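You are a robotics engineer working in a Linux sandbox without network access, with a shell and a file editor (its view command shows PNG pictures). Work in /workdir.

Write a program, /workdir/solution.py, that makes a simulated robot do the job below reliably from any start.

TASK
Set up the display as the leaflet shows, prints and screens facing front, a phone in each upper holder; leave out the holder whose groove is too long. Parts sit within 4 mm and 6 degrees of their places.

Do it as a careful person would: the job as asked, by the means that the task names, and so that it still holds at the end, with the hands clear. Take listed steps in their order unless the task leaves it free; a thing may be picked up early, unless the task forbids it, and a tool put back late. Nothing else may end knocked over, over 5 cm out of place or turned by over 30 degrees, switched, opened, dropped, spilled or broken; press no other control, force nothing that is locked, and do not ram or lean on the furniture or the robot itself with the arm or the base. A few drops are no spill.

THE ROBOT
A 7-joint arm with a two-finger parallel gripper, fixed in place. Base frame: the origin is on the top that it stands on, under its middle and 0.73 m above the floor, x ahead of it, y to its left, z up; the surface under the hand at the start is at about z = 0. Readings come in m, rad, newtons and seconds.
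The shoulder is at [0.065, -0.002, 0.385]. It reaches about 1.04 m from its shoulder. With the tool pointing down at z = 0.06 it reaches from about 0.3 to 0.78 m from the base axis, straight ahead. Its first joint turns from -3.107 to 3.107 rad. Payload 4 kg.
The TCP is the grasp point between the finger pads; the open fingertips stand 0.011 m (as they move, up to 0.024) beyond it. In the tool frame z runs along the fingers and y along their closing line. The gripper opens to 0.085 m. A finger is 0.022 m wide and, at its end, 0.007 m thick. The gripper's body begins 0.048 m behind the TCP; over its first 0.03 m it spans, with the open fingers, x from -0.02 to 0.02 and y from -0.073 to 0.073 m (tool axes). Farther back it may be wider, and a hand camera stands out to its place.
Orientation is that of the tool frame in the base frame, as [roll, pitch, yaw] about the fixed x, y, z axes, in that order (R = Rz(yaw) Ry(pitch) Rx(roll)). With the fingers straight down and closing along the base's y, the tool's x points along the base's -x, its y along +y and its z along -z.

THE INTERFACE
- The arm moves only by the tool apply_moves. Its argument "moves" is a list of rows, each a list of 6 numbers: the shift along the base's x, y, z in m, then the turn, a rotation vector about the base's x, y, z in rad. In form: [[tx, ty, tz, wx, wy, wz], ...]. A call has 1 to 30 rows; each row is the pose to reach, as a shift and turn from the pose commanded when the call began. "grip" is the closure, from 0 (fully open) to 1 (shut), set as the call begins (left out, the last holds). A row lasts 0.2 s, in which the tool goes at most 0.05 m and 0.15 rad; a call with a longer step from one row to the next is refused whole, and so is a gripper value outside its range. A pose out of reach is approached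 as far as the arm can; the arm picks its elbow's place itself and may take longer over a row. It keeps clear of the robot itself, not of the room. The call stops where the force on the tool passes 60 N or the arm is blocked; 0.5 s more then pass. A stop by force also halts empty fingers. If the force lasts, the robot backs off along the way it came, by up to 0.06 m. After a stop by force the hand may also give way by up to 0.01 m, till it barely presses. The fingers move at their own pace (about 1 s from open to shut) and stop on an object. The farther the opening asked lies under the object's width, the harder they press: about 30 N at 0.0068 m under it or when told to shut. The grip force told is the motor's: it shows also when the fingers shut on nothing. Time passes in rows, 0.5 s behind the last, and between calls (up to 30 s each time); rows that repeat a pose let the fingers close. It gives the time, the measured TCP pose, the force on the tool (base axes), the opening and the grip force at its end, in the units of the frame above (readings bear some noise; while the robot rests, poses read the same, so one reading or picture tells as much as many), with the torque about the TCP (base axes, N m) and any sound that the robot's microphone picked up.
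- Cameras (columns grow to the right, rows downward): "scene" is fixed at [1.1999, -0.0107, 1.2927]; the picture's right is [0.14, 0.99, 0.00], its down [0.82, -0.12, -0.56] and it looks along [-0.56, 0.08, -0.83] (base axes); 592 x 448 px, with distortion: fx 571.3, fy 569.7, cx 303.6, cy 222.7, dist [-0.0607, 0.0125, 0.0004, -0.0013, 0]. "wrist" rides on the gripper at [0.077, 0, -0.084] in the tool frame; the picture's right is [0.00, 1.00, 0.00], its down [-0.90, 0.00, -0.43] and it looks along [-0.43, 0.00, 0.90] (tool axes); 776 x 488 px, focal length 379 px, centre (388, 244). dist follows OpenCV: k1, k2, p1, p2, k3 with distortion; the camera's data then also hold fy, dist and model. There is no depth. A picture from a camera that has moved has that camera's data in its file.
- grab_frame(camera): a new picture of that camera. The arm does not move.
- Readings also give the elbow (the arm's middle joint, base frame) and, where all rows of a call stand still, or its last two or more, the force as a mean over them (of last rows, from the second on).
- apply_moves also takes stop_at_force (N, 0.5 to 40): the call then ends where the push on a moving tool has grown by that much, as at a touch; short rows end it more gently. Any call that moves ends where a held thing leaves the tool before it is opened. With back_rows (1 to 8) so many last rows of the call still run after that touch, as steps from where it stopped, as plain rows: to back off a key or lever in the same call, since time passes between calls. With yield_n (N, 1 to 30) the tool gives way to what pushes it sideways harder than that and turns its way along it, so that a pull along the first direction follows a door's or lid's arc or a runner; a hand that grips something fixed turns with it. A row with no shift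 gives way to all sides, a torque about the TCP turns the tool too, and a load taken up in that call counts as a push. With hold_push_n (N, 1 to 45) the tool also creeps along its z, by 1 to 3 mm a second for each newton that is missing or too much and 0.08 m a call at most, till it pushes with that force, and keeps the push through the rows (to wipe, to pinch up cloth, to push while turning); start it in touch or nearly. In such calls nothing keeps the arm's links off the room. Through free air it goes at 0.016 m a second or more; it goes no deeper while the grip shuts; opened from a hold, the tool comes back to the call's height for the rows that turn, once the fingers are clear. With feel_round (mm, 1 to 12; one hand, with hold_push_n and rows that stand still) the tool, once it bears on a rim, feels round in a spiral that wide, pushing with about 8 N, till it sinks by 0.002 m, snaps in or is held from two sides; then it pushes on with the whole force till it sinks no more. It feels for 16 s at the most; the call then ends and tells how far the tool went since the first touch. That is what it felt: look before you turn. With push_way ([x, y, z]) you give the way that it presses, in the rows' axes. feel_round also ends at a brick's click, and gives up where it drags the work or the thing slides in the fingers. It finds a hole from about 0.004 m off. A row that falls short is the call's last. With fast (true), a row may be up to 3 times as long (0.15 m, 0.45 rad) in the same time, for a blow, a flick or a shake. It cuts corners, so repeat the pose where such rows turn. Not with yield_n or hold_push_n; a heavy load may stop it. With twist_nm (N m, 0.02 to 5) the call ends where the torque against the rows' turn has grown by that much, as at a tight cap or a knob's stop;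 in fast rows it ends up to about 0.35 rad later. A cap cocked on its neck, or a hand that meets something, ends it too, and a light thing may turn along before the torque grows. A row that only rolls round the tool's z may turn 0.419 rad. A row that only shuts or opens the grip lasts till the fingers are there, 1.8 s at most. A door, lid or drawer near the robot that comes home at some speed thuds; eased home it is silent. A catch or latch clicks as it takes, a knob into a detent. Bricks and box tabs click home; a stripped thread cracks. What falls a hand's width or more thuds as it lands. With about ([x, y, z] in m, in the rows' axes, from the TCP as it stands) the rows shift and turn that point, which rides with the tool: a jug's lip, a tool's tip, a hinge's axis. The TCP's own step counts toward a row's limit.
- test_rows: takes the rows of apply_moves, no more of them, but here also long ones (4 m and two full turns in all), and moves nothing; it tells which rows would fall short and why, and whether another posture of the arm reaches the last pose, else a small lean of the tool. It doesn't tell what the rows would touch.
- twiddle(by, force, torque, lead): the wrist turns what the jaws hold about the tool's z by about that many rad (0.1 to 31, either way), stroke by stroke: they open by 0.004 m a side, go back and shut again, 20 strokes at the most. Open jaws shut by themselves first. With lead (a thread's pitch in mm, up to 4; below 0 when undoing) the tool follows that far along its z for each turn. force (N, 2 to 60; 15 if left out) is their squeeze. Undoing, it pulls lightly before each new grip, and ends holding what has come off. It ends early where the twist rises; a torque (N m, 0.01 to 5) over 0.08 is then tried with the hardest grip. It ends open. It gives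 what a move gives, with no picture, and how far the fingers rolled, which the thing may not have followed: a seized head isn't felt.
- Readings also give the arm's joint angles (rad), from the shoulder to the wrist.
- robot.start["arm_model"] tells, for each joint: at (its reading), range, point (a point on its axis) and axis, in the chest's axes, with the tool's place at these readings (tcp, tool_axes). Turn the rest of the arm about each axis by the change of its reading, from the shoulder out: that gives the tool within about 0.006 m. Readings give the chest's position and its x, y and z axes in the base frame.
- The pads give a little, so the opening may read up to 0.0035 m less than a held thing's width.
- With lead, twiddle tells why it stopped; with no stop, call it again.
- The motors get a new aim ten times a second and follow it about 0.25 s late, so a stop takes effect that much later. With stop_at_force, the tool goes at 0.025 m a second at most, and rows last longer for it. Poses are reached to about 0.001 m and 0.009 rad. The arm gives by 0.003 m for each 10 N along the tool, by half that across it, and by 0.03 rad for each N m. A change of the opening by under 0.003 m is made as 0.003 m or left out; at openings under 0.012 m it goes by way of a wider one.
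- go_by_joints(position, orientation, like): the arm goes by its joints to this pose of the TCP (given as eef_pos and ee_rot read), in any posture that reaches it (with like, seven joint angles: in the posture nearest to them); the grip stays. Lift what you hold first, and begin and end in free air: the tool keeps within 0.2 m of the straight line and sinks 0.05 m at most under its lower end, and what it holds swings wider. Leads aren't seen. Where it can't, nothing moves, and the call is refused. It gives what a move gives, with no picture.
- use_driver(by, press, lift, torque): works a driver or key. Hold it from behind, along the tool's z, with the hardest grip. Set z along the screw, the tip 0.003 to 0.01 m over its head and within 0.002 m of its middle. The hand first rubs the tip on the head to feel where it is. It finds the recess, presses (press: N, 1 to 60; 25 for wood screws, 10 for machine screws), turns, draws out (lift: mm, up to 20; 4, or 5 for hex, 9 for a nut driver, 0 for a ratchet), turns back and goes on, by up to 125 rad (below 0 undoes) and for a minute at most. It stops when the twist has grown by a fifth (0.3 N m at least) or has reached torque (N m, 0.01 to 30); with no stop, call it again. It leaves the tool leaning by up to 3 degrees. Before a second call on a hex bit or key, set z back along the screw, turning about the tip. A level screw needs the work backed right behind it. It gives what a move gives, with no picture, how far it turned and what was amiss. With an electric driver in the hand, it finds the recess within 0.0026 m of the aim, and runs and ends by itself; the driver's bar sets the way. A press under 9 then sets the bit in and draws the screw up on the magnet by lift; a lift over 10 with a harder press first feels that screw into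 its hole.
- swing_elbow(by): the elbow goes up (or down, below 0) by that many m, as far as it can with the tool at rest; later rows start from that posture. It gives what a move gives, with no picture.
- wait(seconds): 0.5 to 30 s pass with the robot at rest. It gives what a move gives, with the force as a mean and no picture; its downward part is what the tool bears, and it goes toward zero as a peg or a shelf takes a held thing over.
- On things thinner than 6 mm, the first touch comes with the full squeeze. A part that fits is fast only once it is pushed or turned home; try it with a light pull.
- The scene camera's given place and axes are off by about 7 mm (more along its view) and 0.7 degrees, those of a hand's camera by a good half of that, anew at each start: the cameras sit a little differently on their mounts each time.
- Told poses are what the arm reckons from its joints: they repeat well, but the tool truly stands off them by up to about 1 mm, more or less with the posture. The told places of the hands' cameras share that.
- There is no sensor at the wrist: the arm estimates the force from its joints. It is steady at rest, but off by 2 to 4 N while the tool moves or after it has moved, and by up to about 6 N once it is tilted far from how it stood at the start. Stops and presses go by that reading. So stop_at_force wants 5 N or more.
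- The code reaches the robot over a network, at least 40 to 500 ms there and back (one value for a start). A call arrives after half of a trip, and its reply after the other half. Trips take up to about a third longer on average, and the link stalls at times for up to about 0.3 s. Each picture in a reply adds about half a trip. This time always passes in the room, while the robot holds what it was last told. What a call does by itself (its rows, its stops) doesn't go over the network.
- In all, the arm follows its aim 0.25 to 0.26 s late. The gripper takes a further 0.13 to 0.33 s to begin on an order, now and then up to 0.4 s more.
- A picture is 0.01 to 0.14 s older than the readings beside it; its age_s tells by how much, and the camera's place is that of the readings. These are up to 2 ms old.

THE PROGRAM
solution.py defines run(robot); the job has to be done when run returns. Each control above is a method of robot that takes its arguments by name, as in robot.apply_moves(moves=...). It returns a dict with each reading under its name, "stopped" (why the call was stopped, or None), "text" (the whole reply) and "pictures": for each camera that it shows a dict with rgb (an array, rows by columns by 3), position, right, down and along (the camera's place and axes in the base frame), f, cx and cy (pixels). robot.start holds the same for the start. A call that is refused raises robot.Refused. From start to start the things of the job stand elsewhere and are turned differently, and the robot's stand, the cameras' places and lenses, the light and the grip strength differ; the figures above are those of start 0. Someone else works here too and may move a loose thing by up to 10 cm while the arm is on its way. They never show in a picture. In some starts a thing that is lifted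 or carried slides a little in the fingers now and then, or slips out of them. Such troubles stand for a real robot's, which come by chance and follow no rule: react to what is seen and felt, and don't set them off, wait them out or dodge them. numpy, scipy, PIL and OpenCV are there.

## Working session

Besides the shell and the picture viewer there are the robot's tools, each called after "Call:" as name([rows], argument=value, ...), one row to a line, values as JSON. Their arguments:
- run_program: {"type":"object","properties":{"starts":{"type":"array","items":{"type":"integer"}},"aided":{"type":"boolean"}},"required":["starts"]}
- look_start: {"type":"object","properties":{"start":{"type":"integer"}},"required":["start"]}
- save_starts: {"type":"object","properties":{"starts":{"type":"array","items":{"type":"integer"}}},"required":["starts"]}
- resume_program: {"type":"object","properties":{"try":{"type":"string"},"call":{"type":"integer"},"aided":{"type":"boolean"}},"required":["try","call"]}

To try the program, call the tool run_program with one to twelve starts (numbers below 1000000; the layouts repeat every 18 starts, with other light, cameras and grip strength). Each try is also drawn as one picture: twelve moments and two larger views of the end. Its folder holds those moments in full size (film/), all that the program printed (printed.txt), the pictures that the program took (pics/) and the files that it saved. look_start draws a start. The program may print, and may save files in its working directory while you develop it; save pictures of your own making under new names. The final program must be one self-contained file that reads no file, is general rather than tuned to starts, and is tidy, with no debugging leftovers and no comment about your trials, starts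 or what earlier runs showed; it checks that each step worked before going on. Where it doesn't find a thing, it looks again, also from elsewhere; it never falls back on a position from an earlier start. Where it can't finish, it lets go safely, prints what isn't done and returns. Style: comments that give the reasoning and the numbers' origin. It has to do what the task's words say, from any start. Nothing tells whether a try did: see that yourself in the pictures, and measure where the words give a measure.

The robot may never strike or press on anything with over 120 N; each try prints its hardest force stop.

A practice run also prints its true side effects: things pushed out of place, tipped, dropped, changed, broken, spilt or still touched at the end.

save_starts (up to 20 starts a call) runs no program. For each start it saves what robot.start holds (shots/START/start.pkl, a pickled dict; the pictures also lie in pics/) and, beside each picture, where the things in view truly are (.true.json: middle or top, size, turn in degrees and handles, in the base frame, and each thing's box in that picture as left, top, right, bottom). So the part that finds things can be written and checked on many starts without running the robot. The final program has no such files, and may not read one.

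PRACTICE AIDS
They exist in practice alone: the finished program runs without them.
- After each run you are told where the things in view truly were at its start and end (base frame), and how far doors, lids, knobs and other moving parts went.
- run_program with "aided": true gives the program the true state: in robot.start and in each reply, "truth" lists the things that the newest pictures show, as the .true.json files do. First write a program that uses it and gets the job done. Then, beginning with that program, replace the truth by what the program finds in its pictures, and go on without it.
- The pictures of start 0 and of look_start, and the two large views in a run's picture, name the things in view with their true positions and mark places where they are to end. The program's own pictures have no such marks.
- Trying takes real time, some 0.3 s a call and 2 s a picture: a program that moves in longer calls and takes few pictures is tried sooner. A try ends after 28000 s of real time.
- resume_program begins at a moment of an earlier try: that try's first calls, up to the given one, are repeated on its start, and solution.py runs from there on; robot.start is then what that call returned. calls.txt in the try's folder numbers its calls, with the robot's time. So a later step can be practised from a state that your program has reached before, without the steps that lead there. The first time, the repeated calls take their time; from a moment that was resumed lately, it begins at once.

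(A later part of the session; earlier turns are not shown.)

View /workdir/pics/all0.png

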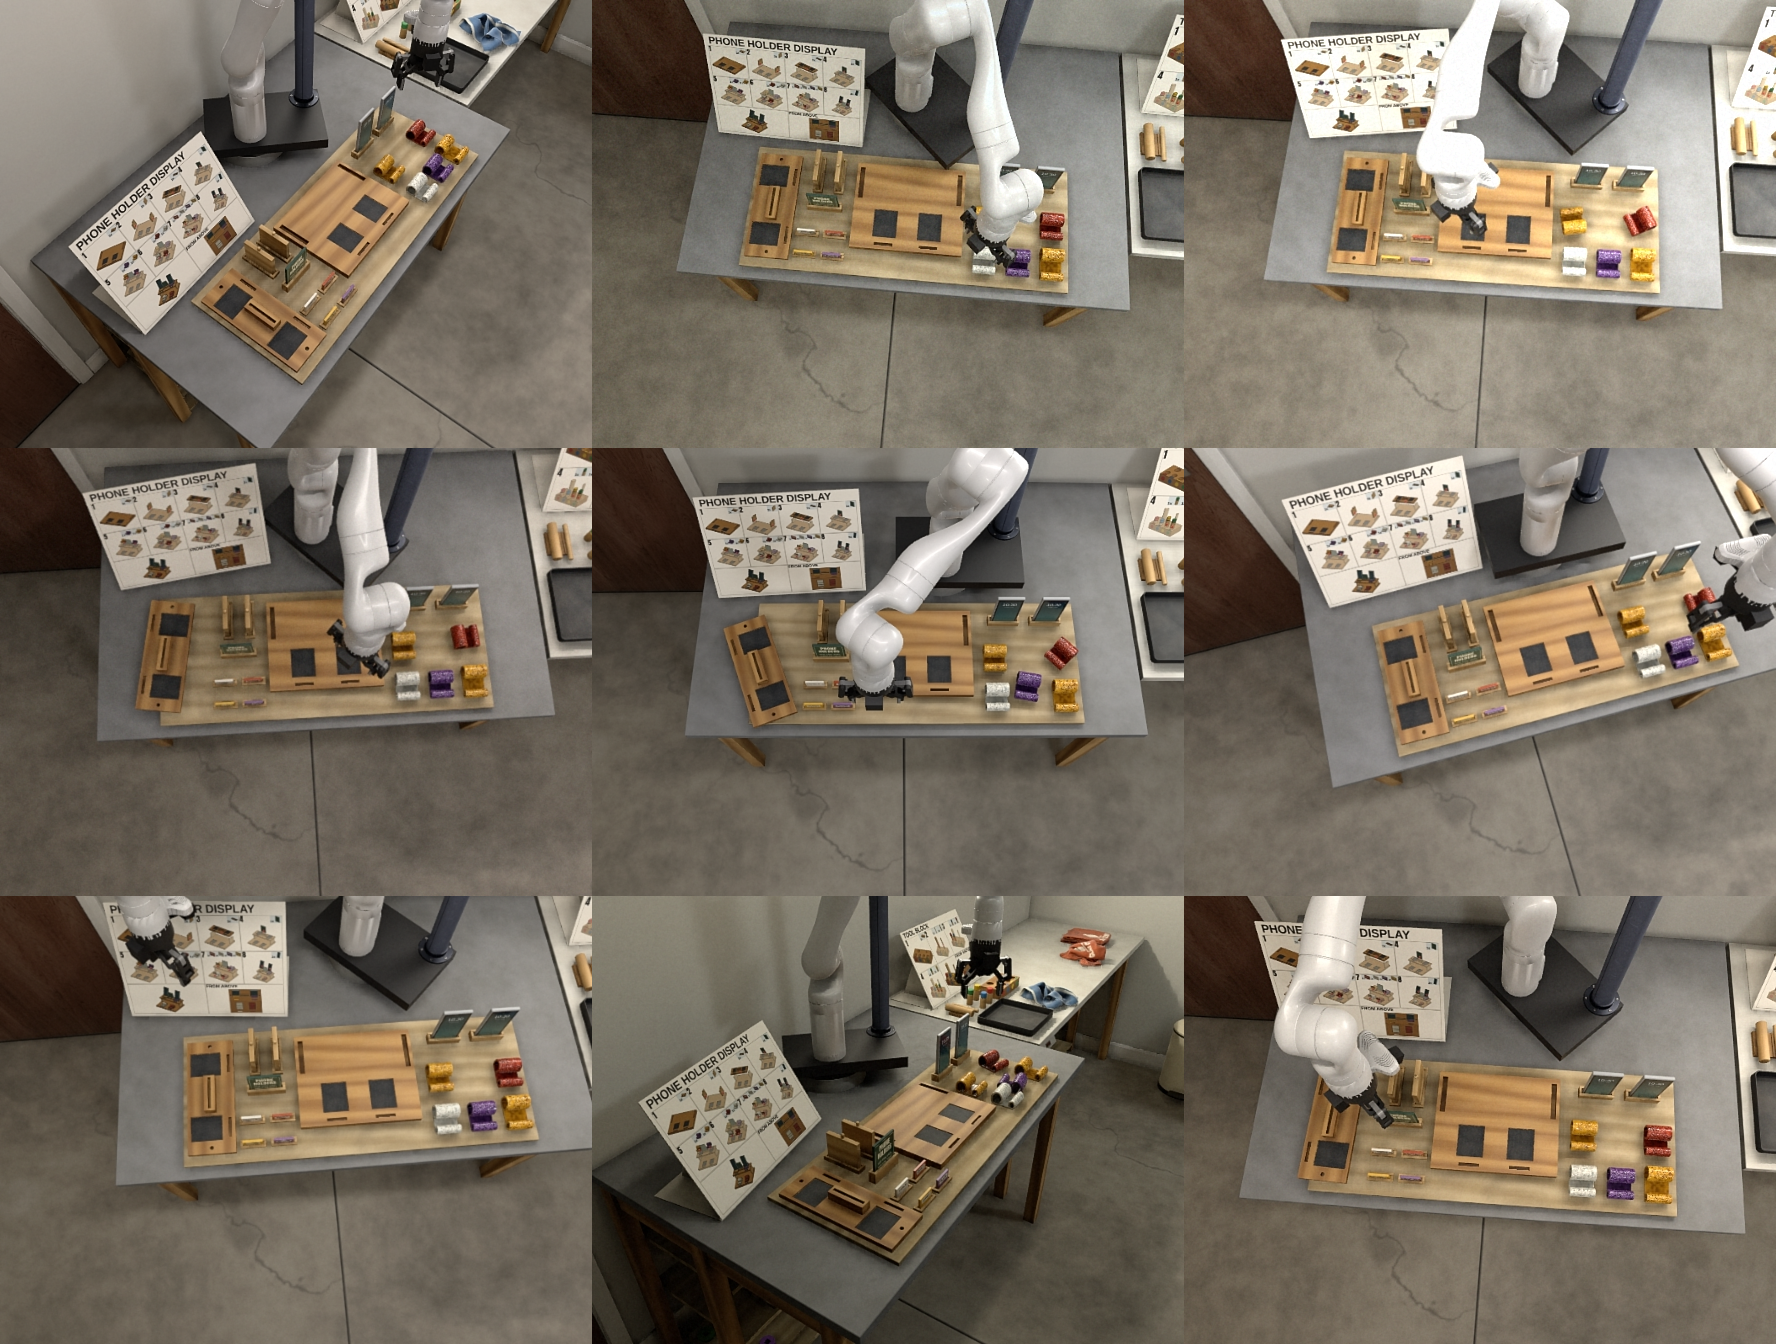

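View /workdir/pics/all1.png

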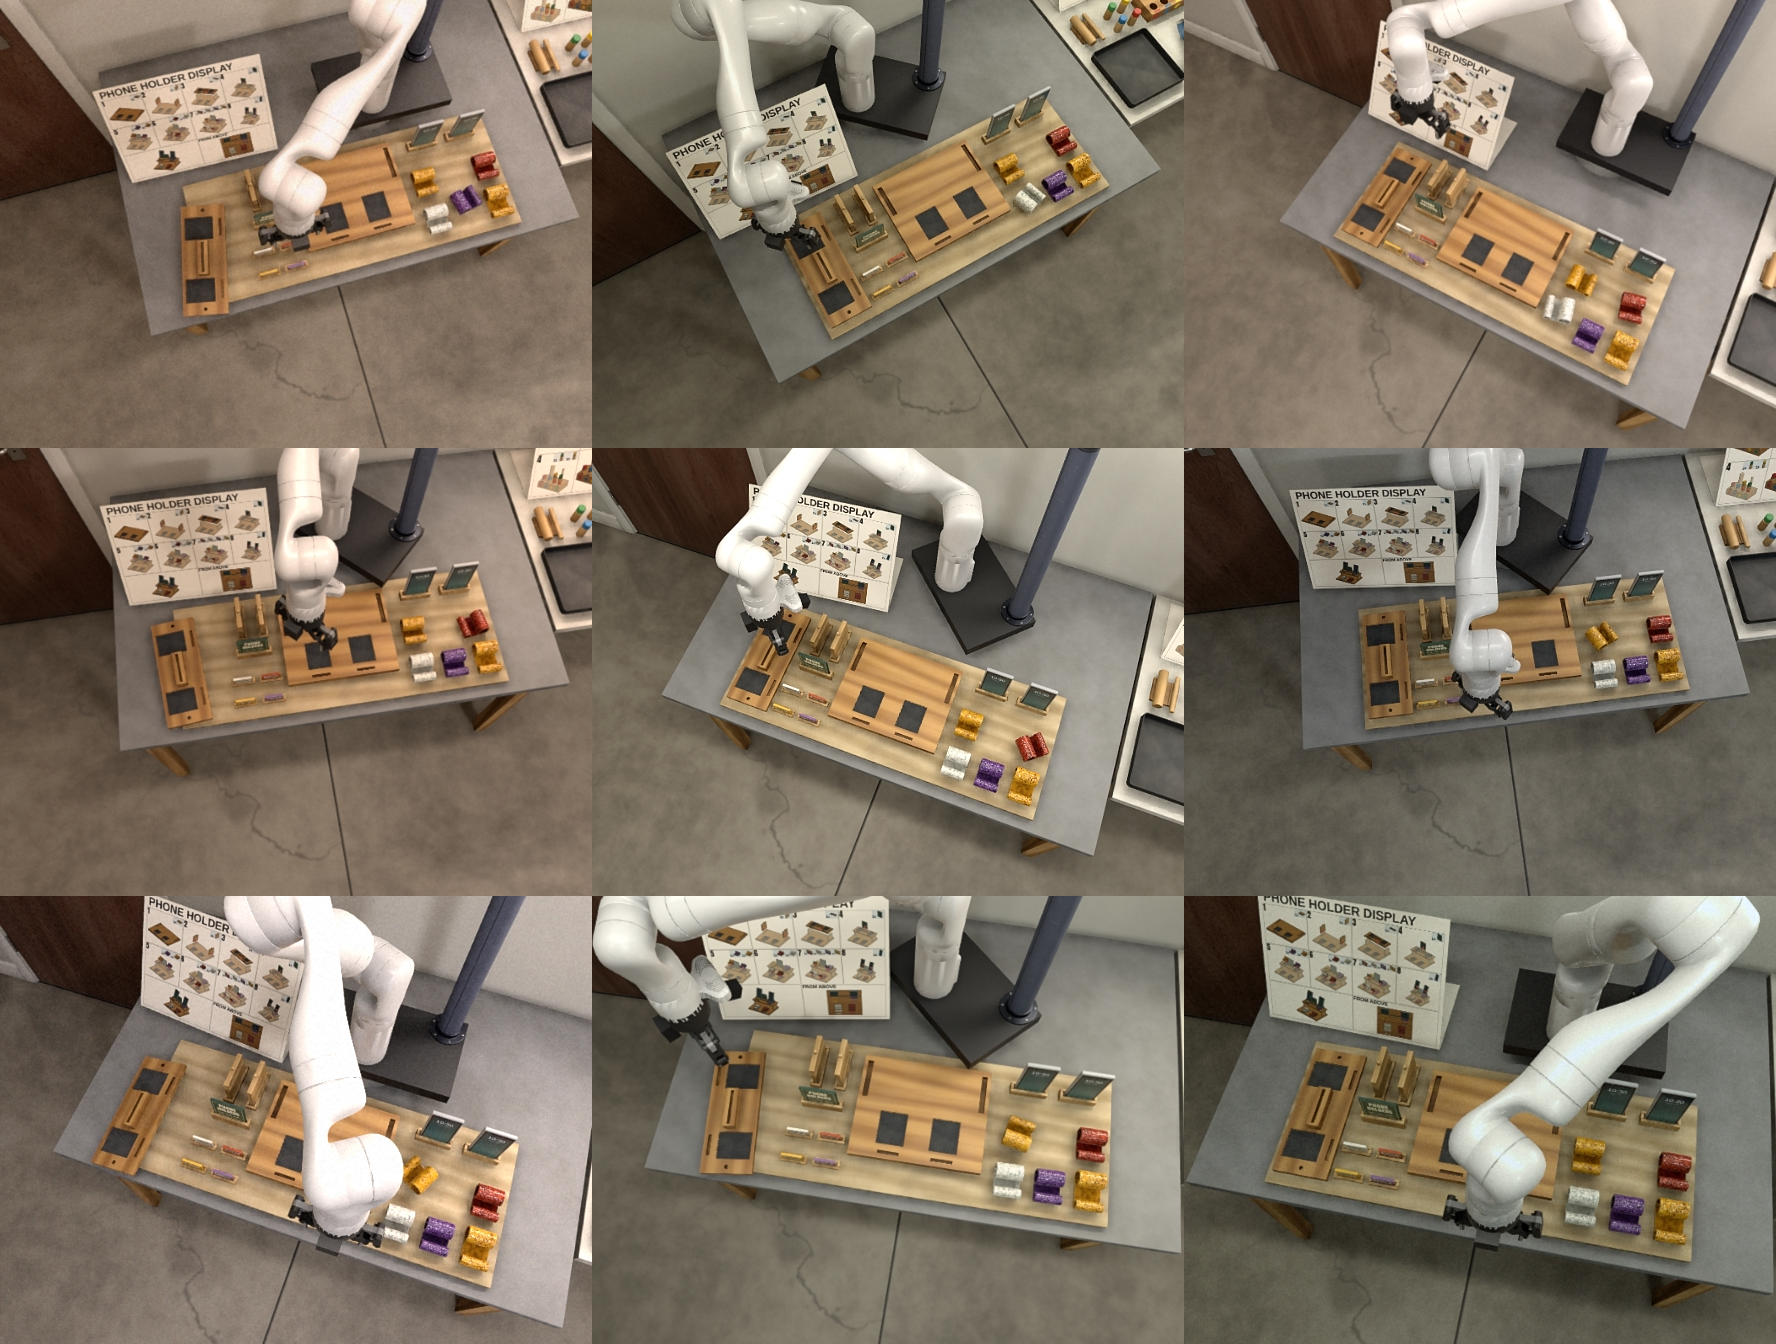

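```bash
cd /workdir && cat > lay.py <<'E'
import json,pickle,numpy as np
nom={}
for s in range(18):
    t=json.load(open(f'shots/{s}/pics/000_scene.true.json'))['things']
    w=json.load(open(f'shots/{s}/pics/000_wrist.true.json'))['things']
    d=pickle.load(open(f'shots/{s}/start.pkl','rb'))
    pl=[x for x in t+w if x['name']=='display plinth']
    if pl: pl=pl[0]; c=np.array(pl['centre'][:2]); yaw=pl['yaw']
    else:
        g=[x for x in t+w if x['name']=='green sign'][0]; yaw=g['yaw']
        a=np.radians(yaw);R=np.array([[np.cos(a),np.sin(a)],[-np.sin(a),np.cos(a)]])
        c=np.array(g['centre'][:2])-R.T@[-.228,-.015]
    a=np.radians(yaw);R=np.array([[np.cos(a),np.sin(a)],[-np.sin(a),np.cos(a)]])
    print('S',s,'plinth',c.round(3),yaw,'robot in kit frame',(R@-c).round(3),'eef',np.round(d['eef_pos'],2),'wf',d['pictures']['wrist']['f'], len(t), set(x['name'] for x in t+w)-set(nom) if s else '')
    for x in t:
        p=R@(np.array(x['centre'][:2])-c); y=(x['yaw']-yaw+180)%360-180
        if s==0: nom.setdefault(x['name'],[]).append((p,y))
        elif x['name'] in nom and not any(np.abs(p-q).max()<.003 and abs(y-z)<1 for q,z in nom[x['name']]):
            print('       %-22s %6.3f %6.3f z %.3f yaw %6.1f tilt %s'%(x['name'],p[0],p[1],x['centre'][2],y,x['tilt']))
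E
python3 lay.py
```

```text
S 0 plinth [0.33  0.224] 135.0 robot in kit frame [0.075 0.392] eef [0.19 0.42 0.35] wf 378.7 16 
S 1 plinth [0.259 0.224] 135.0 robot in kit frame [0.025 0.342] eef [0.25 0.46 0.28] wf 378.7 16 set()
S 2 plinth [0.366 0.189] 135.0 robot in kit frame [0.125 0.392] eef [0.5  0.22 0.35] wf 378.7 16 {'display ware board'}
       yellow phone holder     0.205 -0.016 z 0.033 yaw  100.0 tilt 0
       red phone holder        0.385 -0.006 z 0.032 yaw -155.0 tilt 0
S 3 plinth [0.26  0.224] 135.0 robot in kit frame [0.025 0.342] eef [0.31 0.34 0.32] wf 378.7 16 {'display ware board'}
       display shelf          -0.422 -0.008 z 0.029 yaw  -98.0 tilt 0
       red phone holder        0.382 -0.001 z 0.032 yaw    4.0 tilt 0
S 4 plinth [ 0.292 -0.075] 90.0 robot in kit frame [0.075 0.292] eef [ 0.52 -0.17  0.33] wf 378.7 16 {'display ware board'}
       display shelf          -0.421 -0.047 z 0.029 yaw  -69.0 tilt 0
       purple phone holder     0.292 -0.099 z 0.033 yaw -101.0 tilt 0
       red phone holder        0.391 -0.005 z 0.032 yaw -136.0 tilt 0
S 5 plinth [ 0.292 -0.025] 90.0 robot in kit frame [0.025 0.292] eef [0.46 0.19 0.36] wf 378.7 16 set()
       red phone holder        0.401 -0.012 z 0.032 yaw  178.0 tilt 0
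S 6 plinth [0.33  0.225] 135.0 robot in kit frame [0.075 0.392] eef [ 0.5  -0.17  0.31] wf 378.7 15 {'display leaflet'}
S 7 plinth [0.33  0.224] 135.0 robot in kit frame [0.075 0.392] eef [0.17 0.4  0.3 ] wf 378.7 16 set()
       purple phone holder     0.287 -0.109 z 0.033 yaw   97.0 tilt 0
       red phone holder        0.374 -0.009 z 0.032 yaw -104.0 tilt 0
S 8 plinth [0.33  0.224] 135.0 robot in kit frame [0.075 0.392] eef [0.54 0.08 0.28] wf 378.7 16 {'display ware board'}
       display shelf          -0.400 -0.021 z 0.029 yaw  -92.0 tilt 0
S 9 plinth [ 0.292 -0.125] 90.0 robot in kit frame [0.125 0.292] eef [ 0.44 -0.32  0.36] wf 378.7 15 {'display ware board'}
       display shelf          -0.425 -0.065 z 0.029 yaw   79.0 tilt 0
       purple phone holder     0.304 -0.096 z 0.033 yaw   12.0 tilt 0
S 10 plinth [0.259 0.295] 135.0 robot in kit frame [-0.025  0.392] eef [0.54 0.   0.27] wf 378.7 15 {'display leaflet'}
       white phone holder      0.212 -0.120 z 0.033 yaw   17.0 tilt 0
S 11 plinth [ 0.442 -0.125] 90.0 robot in kit frame [0.125 0.442] eef [ 0.37 -0.39  0.32] wf 378.7 16 {'display leaflet'}
       yellow phone holder     0.225 -0.001 z 0.033 yaw    1.0 tilt 0
       white phone holder      0.205 -0.099 z 0.033 yaw -167.0 tilt 0
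       red phone holder        0.372 -0.008 z 0.032 yaw  -77.0 tilt 0
S 12 plinth [0.295 0.189] 135.0 robot in kit frame [0.075 0.342] eef [0.45 0.2  0.33] wf 378.7 16 {'display ware board'}
       display shelf          -0.430 -0.035 z 0.029 yaw   95.0 tilt 0
       red phone holder        0.377 -0.023 z 0.032 yaw -172.0 tilt 0
S 13 plinth [0.33  0.224] 135.0 robot in kit frame [0.075 0.392] eef [0.57 0.06 0.28] wf 378.7 16 {'display ware board'}
       red phone holder        0.385 -0.017 z 0.032 yaw   38.0 tilt 0
S 14 plinth [0.259 0.224] 135.0 robot in kit frame [0.025 0.342] eef [0.51 0.29 0.27] wf 378.7 16 {'display ware board'}
       yellow phone holder     0.225 -0.018 z 0.033 yaw   25.0 tilt 0
S 15 plinth [ 0.292 -0.025] 90.0 robot in kit frame [0.025 0.292] eef [0.54 0.06 0.33] wf 378.7 16 {'display ware board'}
       display shelf          -0.447 -0.070 z 0.028 yaw   90.0 tilt 11
       yellow phone holder     0.224 -0.005 z 0.033 yaw  151.0 tilt 0
S 16 plinth [0.259 0.225] 135.0 robot in kit frame [0.024 0.342] eef [ 0.56 -0.04  0.29] wf 378.7 15 {'display leaflet'}
       display shelf          -0.430 -0.062 z 0.029 yaw  -82.0 tilt 0
       yellow phone holder     0.224 -0.017 z 0.033 yaw   77.0 tilt 0
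S 17 plinth [ 0.292 -0.125] 90.0 robot in kit frame [0.125 0.292] eef [ 0.55 -0.08  0.27] wf 378.7 16 {'display ware board'}
```

```bash
cd /workdir && grep -A0 -o '{"name": "display leaflet[^}]*}' shots/*/pics/*.true.json; grep -o '{"name": "display ware board[^}]*}' shots/2/pics/*.true.json; cat shots/*/pics/*.true.json | grep -o '"name": "[^"]*"' | sort | uniq -c
mkdir -p dev && cat > dev/base.py <<'E'
import numpy as np, cv2, pickle
from scipy.spatial.transform import Rotation as Rot
def Rz(a): return Rot.from_euler('z',a).as_matrix()
def Rx(a): return Rot.from_euler('x',a).as_matrix()
def Ry(a): return Rot.from_euler('y',a).as_matrix()
class Arm:
    def __init__(s,robot):
        s.r=robot; s.last=robot.start
        s.p=np.array(robot.start['eef_pos'],float); s.R=Rot.from_euler('xyz',robot.start['ee_rot']).as_matrix()
        s.n=0
    def go(s,p,R,step=0.045,astep=0.14,**kw):
        p=np.array(p,float)
        while True:
            d=p-s.p; w=Rot.from_matrix(R@s.R.T).as_rotvec()
            n=max(1,int(np.ceil(max(np.linalg.norm(d)/step,np.linalg.norm(w)/astep))))
            m=min(n,30)
            rows=[list(d*(i+1)/n)+list(w*(i+1)/n) for i in range(m)]
            s.last=s.r.apply_moves(moves=rows,**kw)
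            s.p=s.p+d*m/n; s.R=Rot.from_rotvec(w*m/n).as_matrix()@s.R
            if s.last['stopped'] or m==n: break
        print('go',np.round(p,3),'err',np.round(np.array(s.last['eef_pos'])-p,4),'q',np.round(s.last['joint angles'],2),s.last['stopped'],list(s.last.get('pictures',{})))
        return s.last
    def shot(s,name,cam='wrist'):
        r=s.r.grab_frame(camera=cam)
        pickle.dump(r,open(name+'.pkl','wb'))
        return r
def down(yaw,tilt=0):
    # yaw: direction of tool x (the camera's side)
    return Rz(yaw)@Rx(np.pi)@Ry(tilt)
E
cat dev/base.py > solution.py; cat >> solution.py <<'E'
def run(robot):
    a=Arm(robot)
    K=Rz(np.radians(135)); o=np.array([.33,.224,0])
    P=lambda x,y,z:o+K@np.array([x,y,z])
    Y=lambda d,t=0:down(np.radians(135+d),np.radians(t))
    a.go(P(0,0,.35),Y(45))
    print(a.last['text'])
    r=a.shot('a0'); print(r['text'], r.keys())
    a.go(P(-.2,0,.35),Y(0))
    a.go(P(-.3,0.05,.35),Y(-45))
    a.go(P(-.3,0.1,.35),Y(-90)); a.shot('a1')
    a.go(P(-.38,0.1,.3),Y(-90,-20)); a.shot('a2')
    a.shot('s','scene')
E
```

```text
shots/10/pics/000_scene.true.json:{"name": "display leaflet", "centre": [0.32, -0.169, 0.133], "size": [0.42, 0.193, 0.265], "yaw": 133.0, "tilt": 0, "foot_top_z": [0.0, 0.265], "box": [74, 84, 266, 240]}
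--
shots/10/pics/000_wrist.true.json:{"name": "display leaflet", "centre": [0.32, -0.169, 0.133], "size": [0.42, 0.193, 0.265], "yaw": 133.0, "tilt": 0, "foot_top_z": [0.0, 0.265], "box": [0, 0, 211, 144]}
--
shots/11/pics/000_scene.true.json:{"name": "display leaflet", "centre": [0.15, -0.492, 0.133], "size": [0.42, 0.193, 0.265], "yaw": 89.0, "tilt": 0, "foot_top_z": [0.0, 0.265], "box": [184, 20, 333, 171]}
--
shots/11/pics/000_wrist.true.json:{"name": "display leaflet", "centre": [0.15, -0.492, 0.133], "size": [0.42, 0.193, 0.265], "yaw": 89.0, "tilt": 0, "foot_top_z": [0.0, 0.265], "box": [218, 0, 511, 4]}
--
shots/16/pics/000_scene.true.json:{"name": "display leaflet", "centre": [0.283, -0.227, 0.133], "size": [0.42, 0.193, 0.265], "yaw": 144.0, "tilt": 0, "foot_top_z": [0.0, 0.265], "box": [109, 0, 298, 124]}
--
shots/16/pics/000_wrist.true.json:{"name": "display leaflet", "centre": [0.283, -0.227, 0.133], "size": [0.42, 0.193, 0.265], "yaw": 144.0, "tilt": 0, "foot_top_z": [0.0, 0.265], "box": [0, 0, 180, 101]}
--
shots/6/pics/000_scene.true.json:{"name": "display leaflet", "centre": [0.366, -0.252, 0.133], "size": [0.42, 0.193, 0.265], "yaw": 130.0, "tilt": 0, "foot_top_z": [0.0, 0.265], "box": [101, 5, 289, 122]}
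--
shots/6/pics/000_wrist.true.json:{"name": "display leaflet", "centre": [0.366, -0.252, 0.133], "size": [0.42, 0.193, 0.265], "yaw": 130.0, "tilt": 0, "foot_top_z": [0.0, 0.265], "box": [0, 0, 454, 216]}
shots/2/pics/000_scene.true.json:{"name": "display ware board", "centre": [0.38, 0.203, 0.021], "size": [0.88, 0.35, 0.042], "yaw": 135.0, "tilt": 0, "foot_top_z": [0.0, 0.042], "box": [143, 150, 476, 294]}
shots/2/pics/000_wrist.true.json:{"name": "display ware board", "centre": [0.38, 0.203, 0.021], "size": [0.88, 0.35, 0.042], "yaw": 135.0, "tilt": 0, "foot_top_z": [0.0, 0.042], "box": [8, 0, 651, 353]}
      8 "name": "display leaflet"
     30 "name": "display plinth"
     70 "name": "display riser"
     36 "name": "display shelf"
     20 "name": "display ware board"
     72 "name": "dummy phone"
     36 "name": "green sign"
      8 "name": "long yellow phone holder"
     36 "name": "purple name tile"
     36 "name": "purple phone holder"
     36 "name": "red name tile"
     36 "name": "red phone holder"
     36 "name": "white name tile"
     36 "name": "white phone holder"
     36 "name": "yellow name tile"
     36 "name": "yellow phone holder"
```

Call:
run_program(starts=[0], aided=true)

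```text
start 0: the program ran to its end; ended at 11 s after 9 calls; force stops 0; side effects: none; picture: runs/003_start0/film.png
truly, at the start (base frame, m): display riser middle [0.454, -0.013, 0.057], turned 135.0 degrees; display riser middle [0.413, 0.028, 0.057], turned 135.0 degrees; display shelf middle [0.605, -0.022, 0.029], turned -135.0 degrees; green sign middle [0.502, 0.074, 0.062], turned 135.0 degrees; dummy phone middle [0.093, 0.327, 0.085], turned 135.0 degrees; yellow phone holder middle [0.194, 0.385, 0.033], turned 45.0 degrees; yellow name tile middle [0.626, 0.141, 0.027], turned 135.0 degrees; dummy phone middle [0.012, 0.408, 0.085], turned 135.0 degrees; purple phone holder middle [0.208, 0.527, 0.033], turned 45.0 degrees; purple name tile middle [0.573, 0.194, 0.027], turned 135.0 degrees; white phone holder middle [0.272, 0.463, 0.033], turned 45.0 degrees; white name tile middle [0.583, 0.099, 0.027], turned 135.0 degrees; red phone holder middle [0.067, 0.513, 0.032], turned 45.0 degrees; red name tile middle [0.53, 0.152, 0.027], turned 135.0 degrees; long yellow phone holder middle [0.142, 0.588, 0.033], turned 45.0 degrees; display plinth middle [0.33, 0.224, 0.021], turned 135.0 degrees
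truly, at the end (base frame, m): display riser middle [0.454, -0.013, 0.057], turned 135.0 degrees; display riser middle [0.413, 0.028, 0.057], turned 135.0 degrees; display shelf middle [0.605, -0.022, 0.029], turned -135.0 degrees; green sign middle [0.502, 0.074, 0.062], turned 135.0 degrees; dummy phone middle [0.093, 0.327, 0.085], turned 135.0 degrees; yellow phone holder middle [0.194, 0.385, 0.033], turned 45.0 degrees; yellow name tile middle [0.626, 0.141, 0.027], turned 135.0 degrees; dummy phone middle [0.012, 0.408, 0.085], turned 135.0 degrees; purple phone holder middle [0.208, 0.527, 0.033], turned 45.0 degrees; purple name tile middle [0.573, 0.194, 0.027], turned 135.0 degrees; white phone holder middle [0.272, 0.463, 0.033], turned 45.0 degrees; white name tile middle [0.583, 0.099, 0.027], turned 135.0 degrees; red phone holder middle [0.067, 0.513, 0.032], turned 45.0 degrees; red name tile middle [0.53, 0.152, 0.027], turned 135.0 degrees; display leaflet middle [0.389, -0.231, 0.133], turned 136.0 degrees
go [0.33  0.224 0.35 ] err [-0.0009  0.0009 -0.0001] q [ 0.71  0.17  0.02  1.87 -0.    1.11  2.45] None []
clock: 2.5
eef_pos: [0.3291, 0.2249, 0.3499]
ee_rot: [3.141, 0.0, -3.141]
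force: [0.1, 2.1, -0.3]
wrist_torque: [-0.2, 0.16, -0.02]
width: 0.0852
grip_force: 0.0
joint angles: [0.709, 0.166, 0.019, 1.868, -0.003, 1.108, 2.452]
elbow: [0.1161, 0.0408, 0.8]
joints allow a turn about the tool's z of: [5.585, -0.698]
chest position: [0.0002, 0.0, 0.3849]
chest axes: [[1.0, 0.0, 0.0], [0.0, 1.0, 0.0], [0.0, 0.0, 1.0]]
taken dict_keys(['stopped', 'text', 'taken', 'truth', 'pictures'])
go [0.471 0.083 0.35 ] err [-0.0004 -0.0003  0.0005] q [ 0.43  0.32  0.32  1.67 -0.11  1.17  2.27] None []
go [ 0.507 -0.023  0.35 ] err [-0.0003  0.0004  0.0001] q [ 0.31  0.4   0.54  1.58 -0.22  1.22  1.84] None []
go [ 0.471 -0.059  0.35 ] err [0.0004 0.0002 0.0005] q [ 0.4   0.35  0.74  1.7  -0.26  1.19  1.19] None []
go [ 0.528 -0.115  0.3  ] err [0.0006 0.     0.0006] q [ 0.32  0.73  0.74  1.35 -0.16  1.38  1.15] None []
```

```bash
cd /workdir && ls -R runs/003_start0; cat runs/003_start0/calls.txt
```

```text
runs/003_start0:
a0.pkl
a1.pkl
a2.pkl
calls.txt
film
film.png
pics
printed.txt
s.pkl
solution.py

runs/003_start0/film:
00_0s.png
01_0s.png
02_6s.png
03_6s.png
04_6s.png
05_6s.png
06_11s.png
07_11s.png
08_11s.png
09_11s.png
10_11s.png
11_11s.png

runs/003_start0/pics:
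000_scene.json
000_scene.png
000_wrist.json
000_wrist.png
002_wrist.json
002_wrist.png
007_wrist.json
007_wrist.png
009_wrist.json
009_wrist.png
010_scene.json
010_scene.png
1 2.5 s apply_moves
2 2.6 s grab_frame
3 4.5 s apply_moves
4 6.3 s apply_moves
5 8.9 s apply_moves
6 9.0 s grab_frame
7 11.0 s apply_moves
8 11.1 s grab_frame
9 11.3 s grab_frame
```

View /workdir/runs/003_start0/film.png

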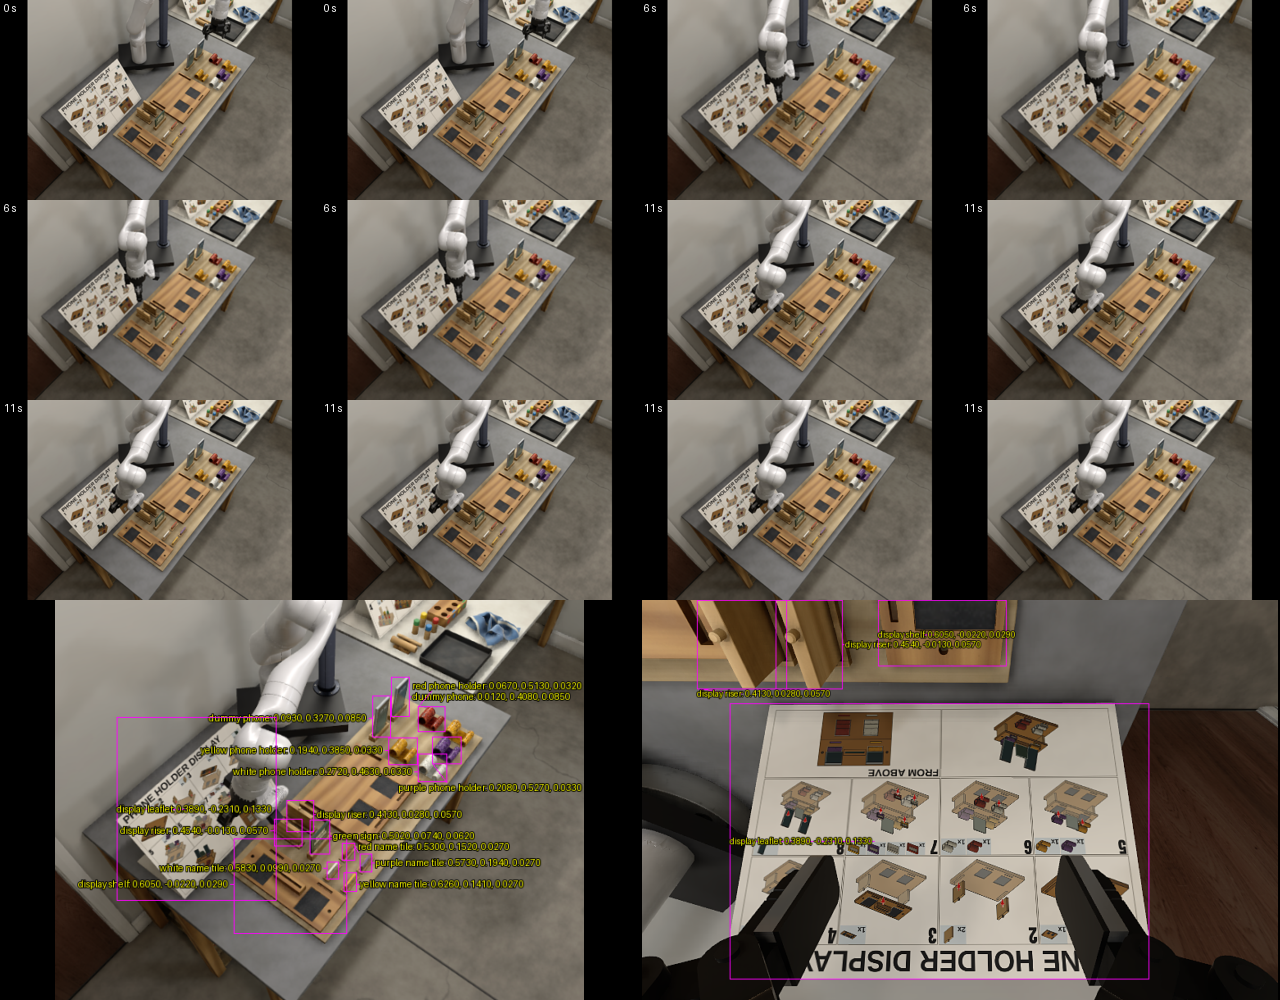

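```bash
cd /workdir && cat dev/base.py > solution.py; cat >> solution.py <<'E'
def run(robot):
    a=Arm(robot)
    K=Rz(np.radians(135)); o=np.array([.33,.224,0])
    P=lambda x,y,z:o+K@np.array([x,y,z])
    Y=lambda d,t=0:down(np.radians(135+d),np.radians(t))
    def look(name,target,dist,d,t):
        R=Y(d,t); al=R@np.array([-.43,0,.903]); c=P(*target)-dist*al
        a.go(c-R@np.array([.077,0,-.084]),R); a.shot(name)
    a.go(P(-.2,0,.35),Y(0))
    a.go(P(-.3,0.1,.35),Y(-90))
    face=lambda x,s:(x,.184+.192*s,.265*s)
    for i,x in enumerate([-.25,-.36,-.47]):
        look('up%d'%i,face(x,.72),.165,-90,-20)
    for i,x in enumerate([-.47,-.36,-.25]):
        look('mid%d'%i,face(x,.50),.165,-90,-15)
    for i,x in enumerate([-.27,-.45]):
        look('low%d'%i,face(x,.25),.19,-90,-5)
    a.go(P(-.4,0.1,.3),Y(-90))
E
```

```text
(no output)
```

Call:
run_program(starts=[0])

```text
start 0: the program ran to its end; ended at 23 s after 19 calls; force stops 0; side effects: none; picture: runs/004_start0/film.png
truly, at the start (base frame, m): display riser middle [0.454, -0.013, 0.057], turned 135.0 degrees; display riser middle [0.413, 0.028, 0.057], turned 135.0 degrees; display shelf middle [0.605, -0.022, 0.029], turned -135.0 degrees; green sign middle [0.502, 0.074, 0.062], turned 135.0 degrees; dummy phone middle [0.093, 0.327, 0.085], turned 135.0 degrees; yellow phone holder middle [0.194, 0.385, 0.033], turned 45.0 degrees; yellow name tile middle [0.626, 0.141, 0.027], turned 135.0 degrees; dummy phone middle [0.012, 0.408, 0.085], turned 135.0 degrees; purple phone holder middle [0.208, 0.527, 0.033], turned 45.0 degrees; purple name tile middle [0.573, 0.194, 0.027], turned 135.0 degrees; white phone holder middle [0.272, 0.463, 0.033], turned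 45.0 degrees; white name tile middle [0.583, 0.099, 0.027], turned 135.0 degrees; red phone holder middle [0.067, 0.513, 0.032], turned 45.0 degrees; red name tile middle [0.53, 0.152, 0.027], turned 135.0 degrees; long yellow phone holder middle [0.142, 0.588, 0.033], turned 45.0 degrees; display plinth middle [0.33, 0.224, 0.021], turned 135.0 degrees
truly, at the end (base frame, m): display riser middle [0.454, -0.013, 0.057], turned 135.0 degrees; display riser middle [0.413, 0.028, 0.057], turned 135.0 degrees; display shelf middle [0.605, -0.022, 0.029], turned -135.0 degrees; green sign middle [0.502, 0.074, 0.062], turned 135.0 degrees; dummy phone middle [0.093, 0.327, 0.085], turned 135.0 degrees; yellow phone holder middle [0.194, 0.385, 0.033], turned 45.0 degrees; yellow name tile middle [0.626, 0.141, 0.027], turned 135.0 degrees; dummy phone middle [0.012, 0.408, 0.085], turned 135.0 degrees; purple phone holder middle [0.208, 0.527, 0.033], turned 45.0 degrees; purple name tile middle [0.573, 0.194, 0.027], turned 135.0 degrees; white phone holder middle [0.272, 0.463, 0.033], turned 45.0 degrees; white name tile middle [0.583, 0.099, 0.027], turned 135.0 degrees; red phone holder middle [0.067, 0.513, 0.032], turned 45.0 degrees; red name tile middle [0.53, 0.152, 0.027], turned 135.0 degrees; display leaflet middle [0.389, -0.231, 0.133], turned 136.0 degrees
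go [0.471 0.083 0.35 ] err [-0.      0.0006  0.    ] q [ 0.43  0.32  0.31  1.67 -0.1   1.16  2.26] None []
go [ 0.471 -0.059  0.35 ] err [-0.0003  0.0002  0.0003] q [ 0.37  0.35  0.71  1.7  -0.25  1.19  1.18] None []
go [ 0.291 -0.169  0.254] err [ 0.0015 -0.0002 -0.0001] q [0.36 0.36 0.84 2.18 0.09 0.82 1.19] None []
go [ 0.368 -0.247  0.254] err [ 0.0009 -0.0006 -0.0003] q [ 0.1   0.56  0.76  1.87 -0.04  0.92  1.4 ] None []
go [ 0.446 -0.324  0.254] err [0.     0.001  0.0005] q [-0.1   0.74  0.68  1.5  -0.1   1.08  1.49] None []
go [ 0.472 -0.299  0.197] err [-0.0001 -0.      0.0004] q [-0.12  0.8   0.62  1.53 -0.2   0.97  1.5 ] None []
go [ 0.394 -0.221  0.197] err [-0.0003 -0.0004  0.0004] q [ 0.05  0.64  0.66  1.91 -0.17  0.78  1.43] None []
go [ 0.317 -0.143  0.197] err [0.0003 0.     0.001 ] q [ 0.28  0.48  0.73  2.23 -0.12  0.64  1.29] None []
go [ 0.366 -0.122  0.153] err [ 0.0002 -0.0003  0.0005] q [ 0.04  0.56  0.48  2.2  -0.34  0.5   1.47] None []
go [ 0.493 -0.25   0.153] err [ 0.0002 -0.0007  0.0003] q [-0.18  0.8   0.48  1.62 -0.34  0.84  1.56] None []
go [ 0.542 -0.13   0.3  ] err [-0.     -0.0014 -0.001 ] q [ 0.06  0.57  0.53  1.49 -0.3   1.16  1.3 ] None []
```

```bash
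cd /workdir && cat > dev/mont.py <<'E'
import sys,pickle,cv2,numpy as np
def load(f):
    if f.endswith('.pkl'):
        d=pickle.load(open(f,'rb')); return list(d['pictures'].values())[0]['rgb'][:,:,::-1].copy()
    return cv2.imread(f)
if __name__=='__main__':
    out,cols,scale,rot=sys.argv[1],int(sys.argv[2]),float(sys.argv[3]),int(sys.argv[4])
    ims=[load(f) for f in sys.argv[5:]]
    ims=[cv2.resize(i[::-1,::-1] if rot else i,None,fx=scale,fy=scale,interpolation=cv2.INTER_CUBIC if scale>1 else cv2.INTER_AREA) for i in ims]
    H=max(i.shape[0] for i in ims);W=max(i.shape[1] for i in ims)
    ims=[cv2.copyMakeBorder(i,0,H-i.shape[0],0,W-i.shape[1],cv2.BORDER_CONSTANT) for i in ims]
    for i,f in zip(ims,sys.argv[5:]): cv2.putText(i,f.split('/')[-1][:-4],(3,14),0,.5,(0,255,255),1)
    while len(ims)%cols: ims.append(ims[0]*0)
    cv2.imwrite(out,np.vstack([np.hstack(ims[i:i+cols]) for i in range(0,len(ims),cols)]))
E
R=runs/004_start0; python3 dev/mont.py pics/l1.png 2 1.2 1 $R/up2.pkl $R/up0.pkl $R/mid0.pkl $R/mid2.pkl;  python3 dev/mont.py pics/l2.png 1 2 1 $R/low0.pkl $R/low1.pkl
```

```text
(no output)
```

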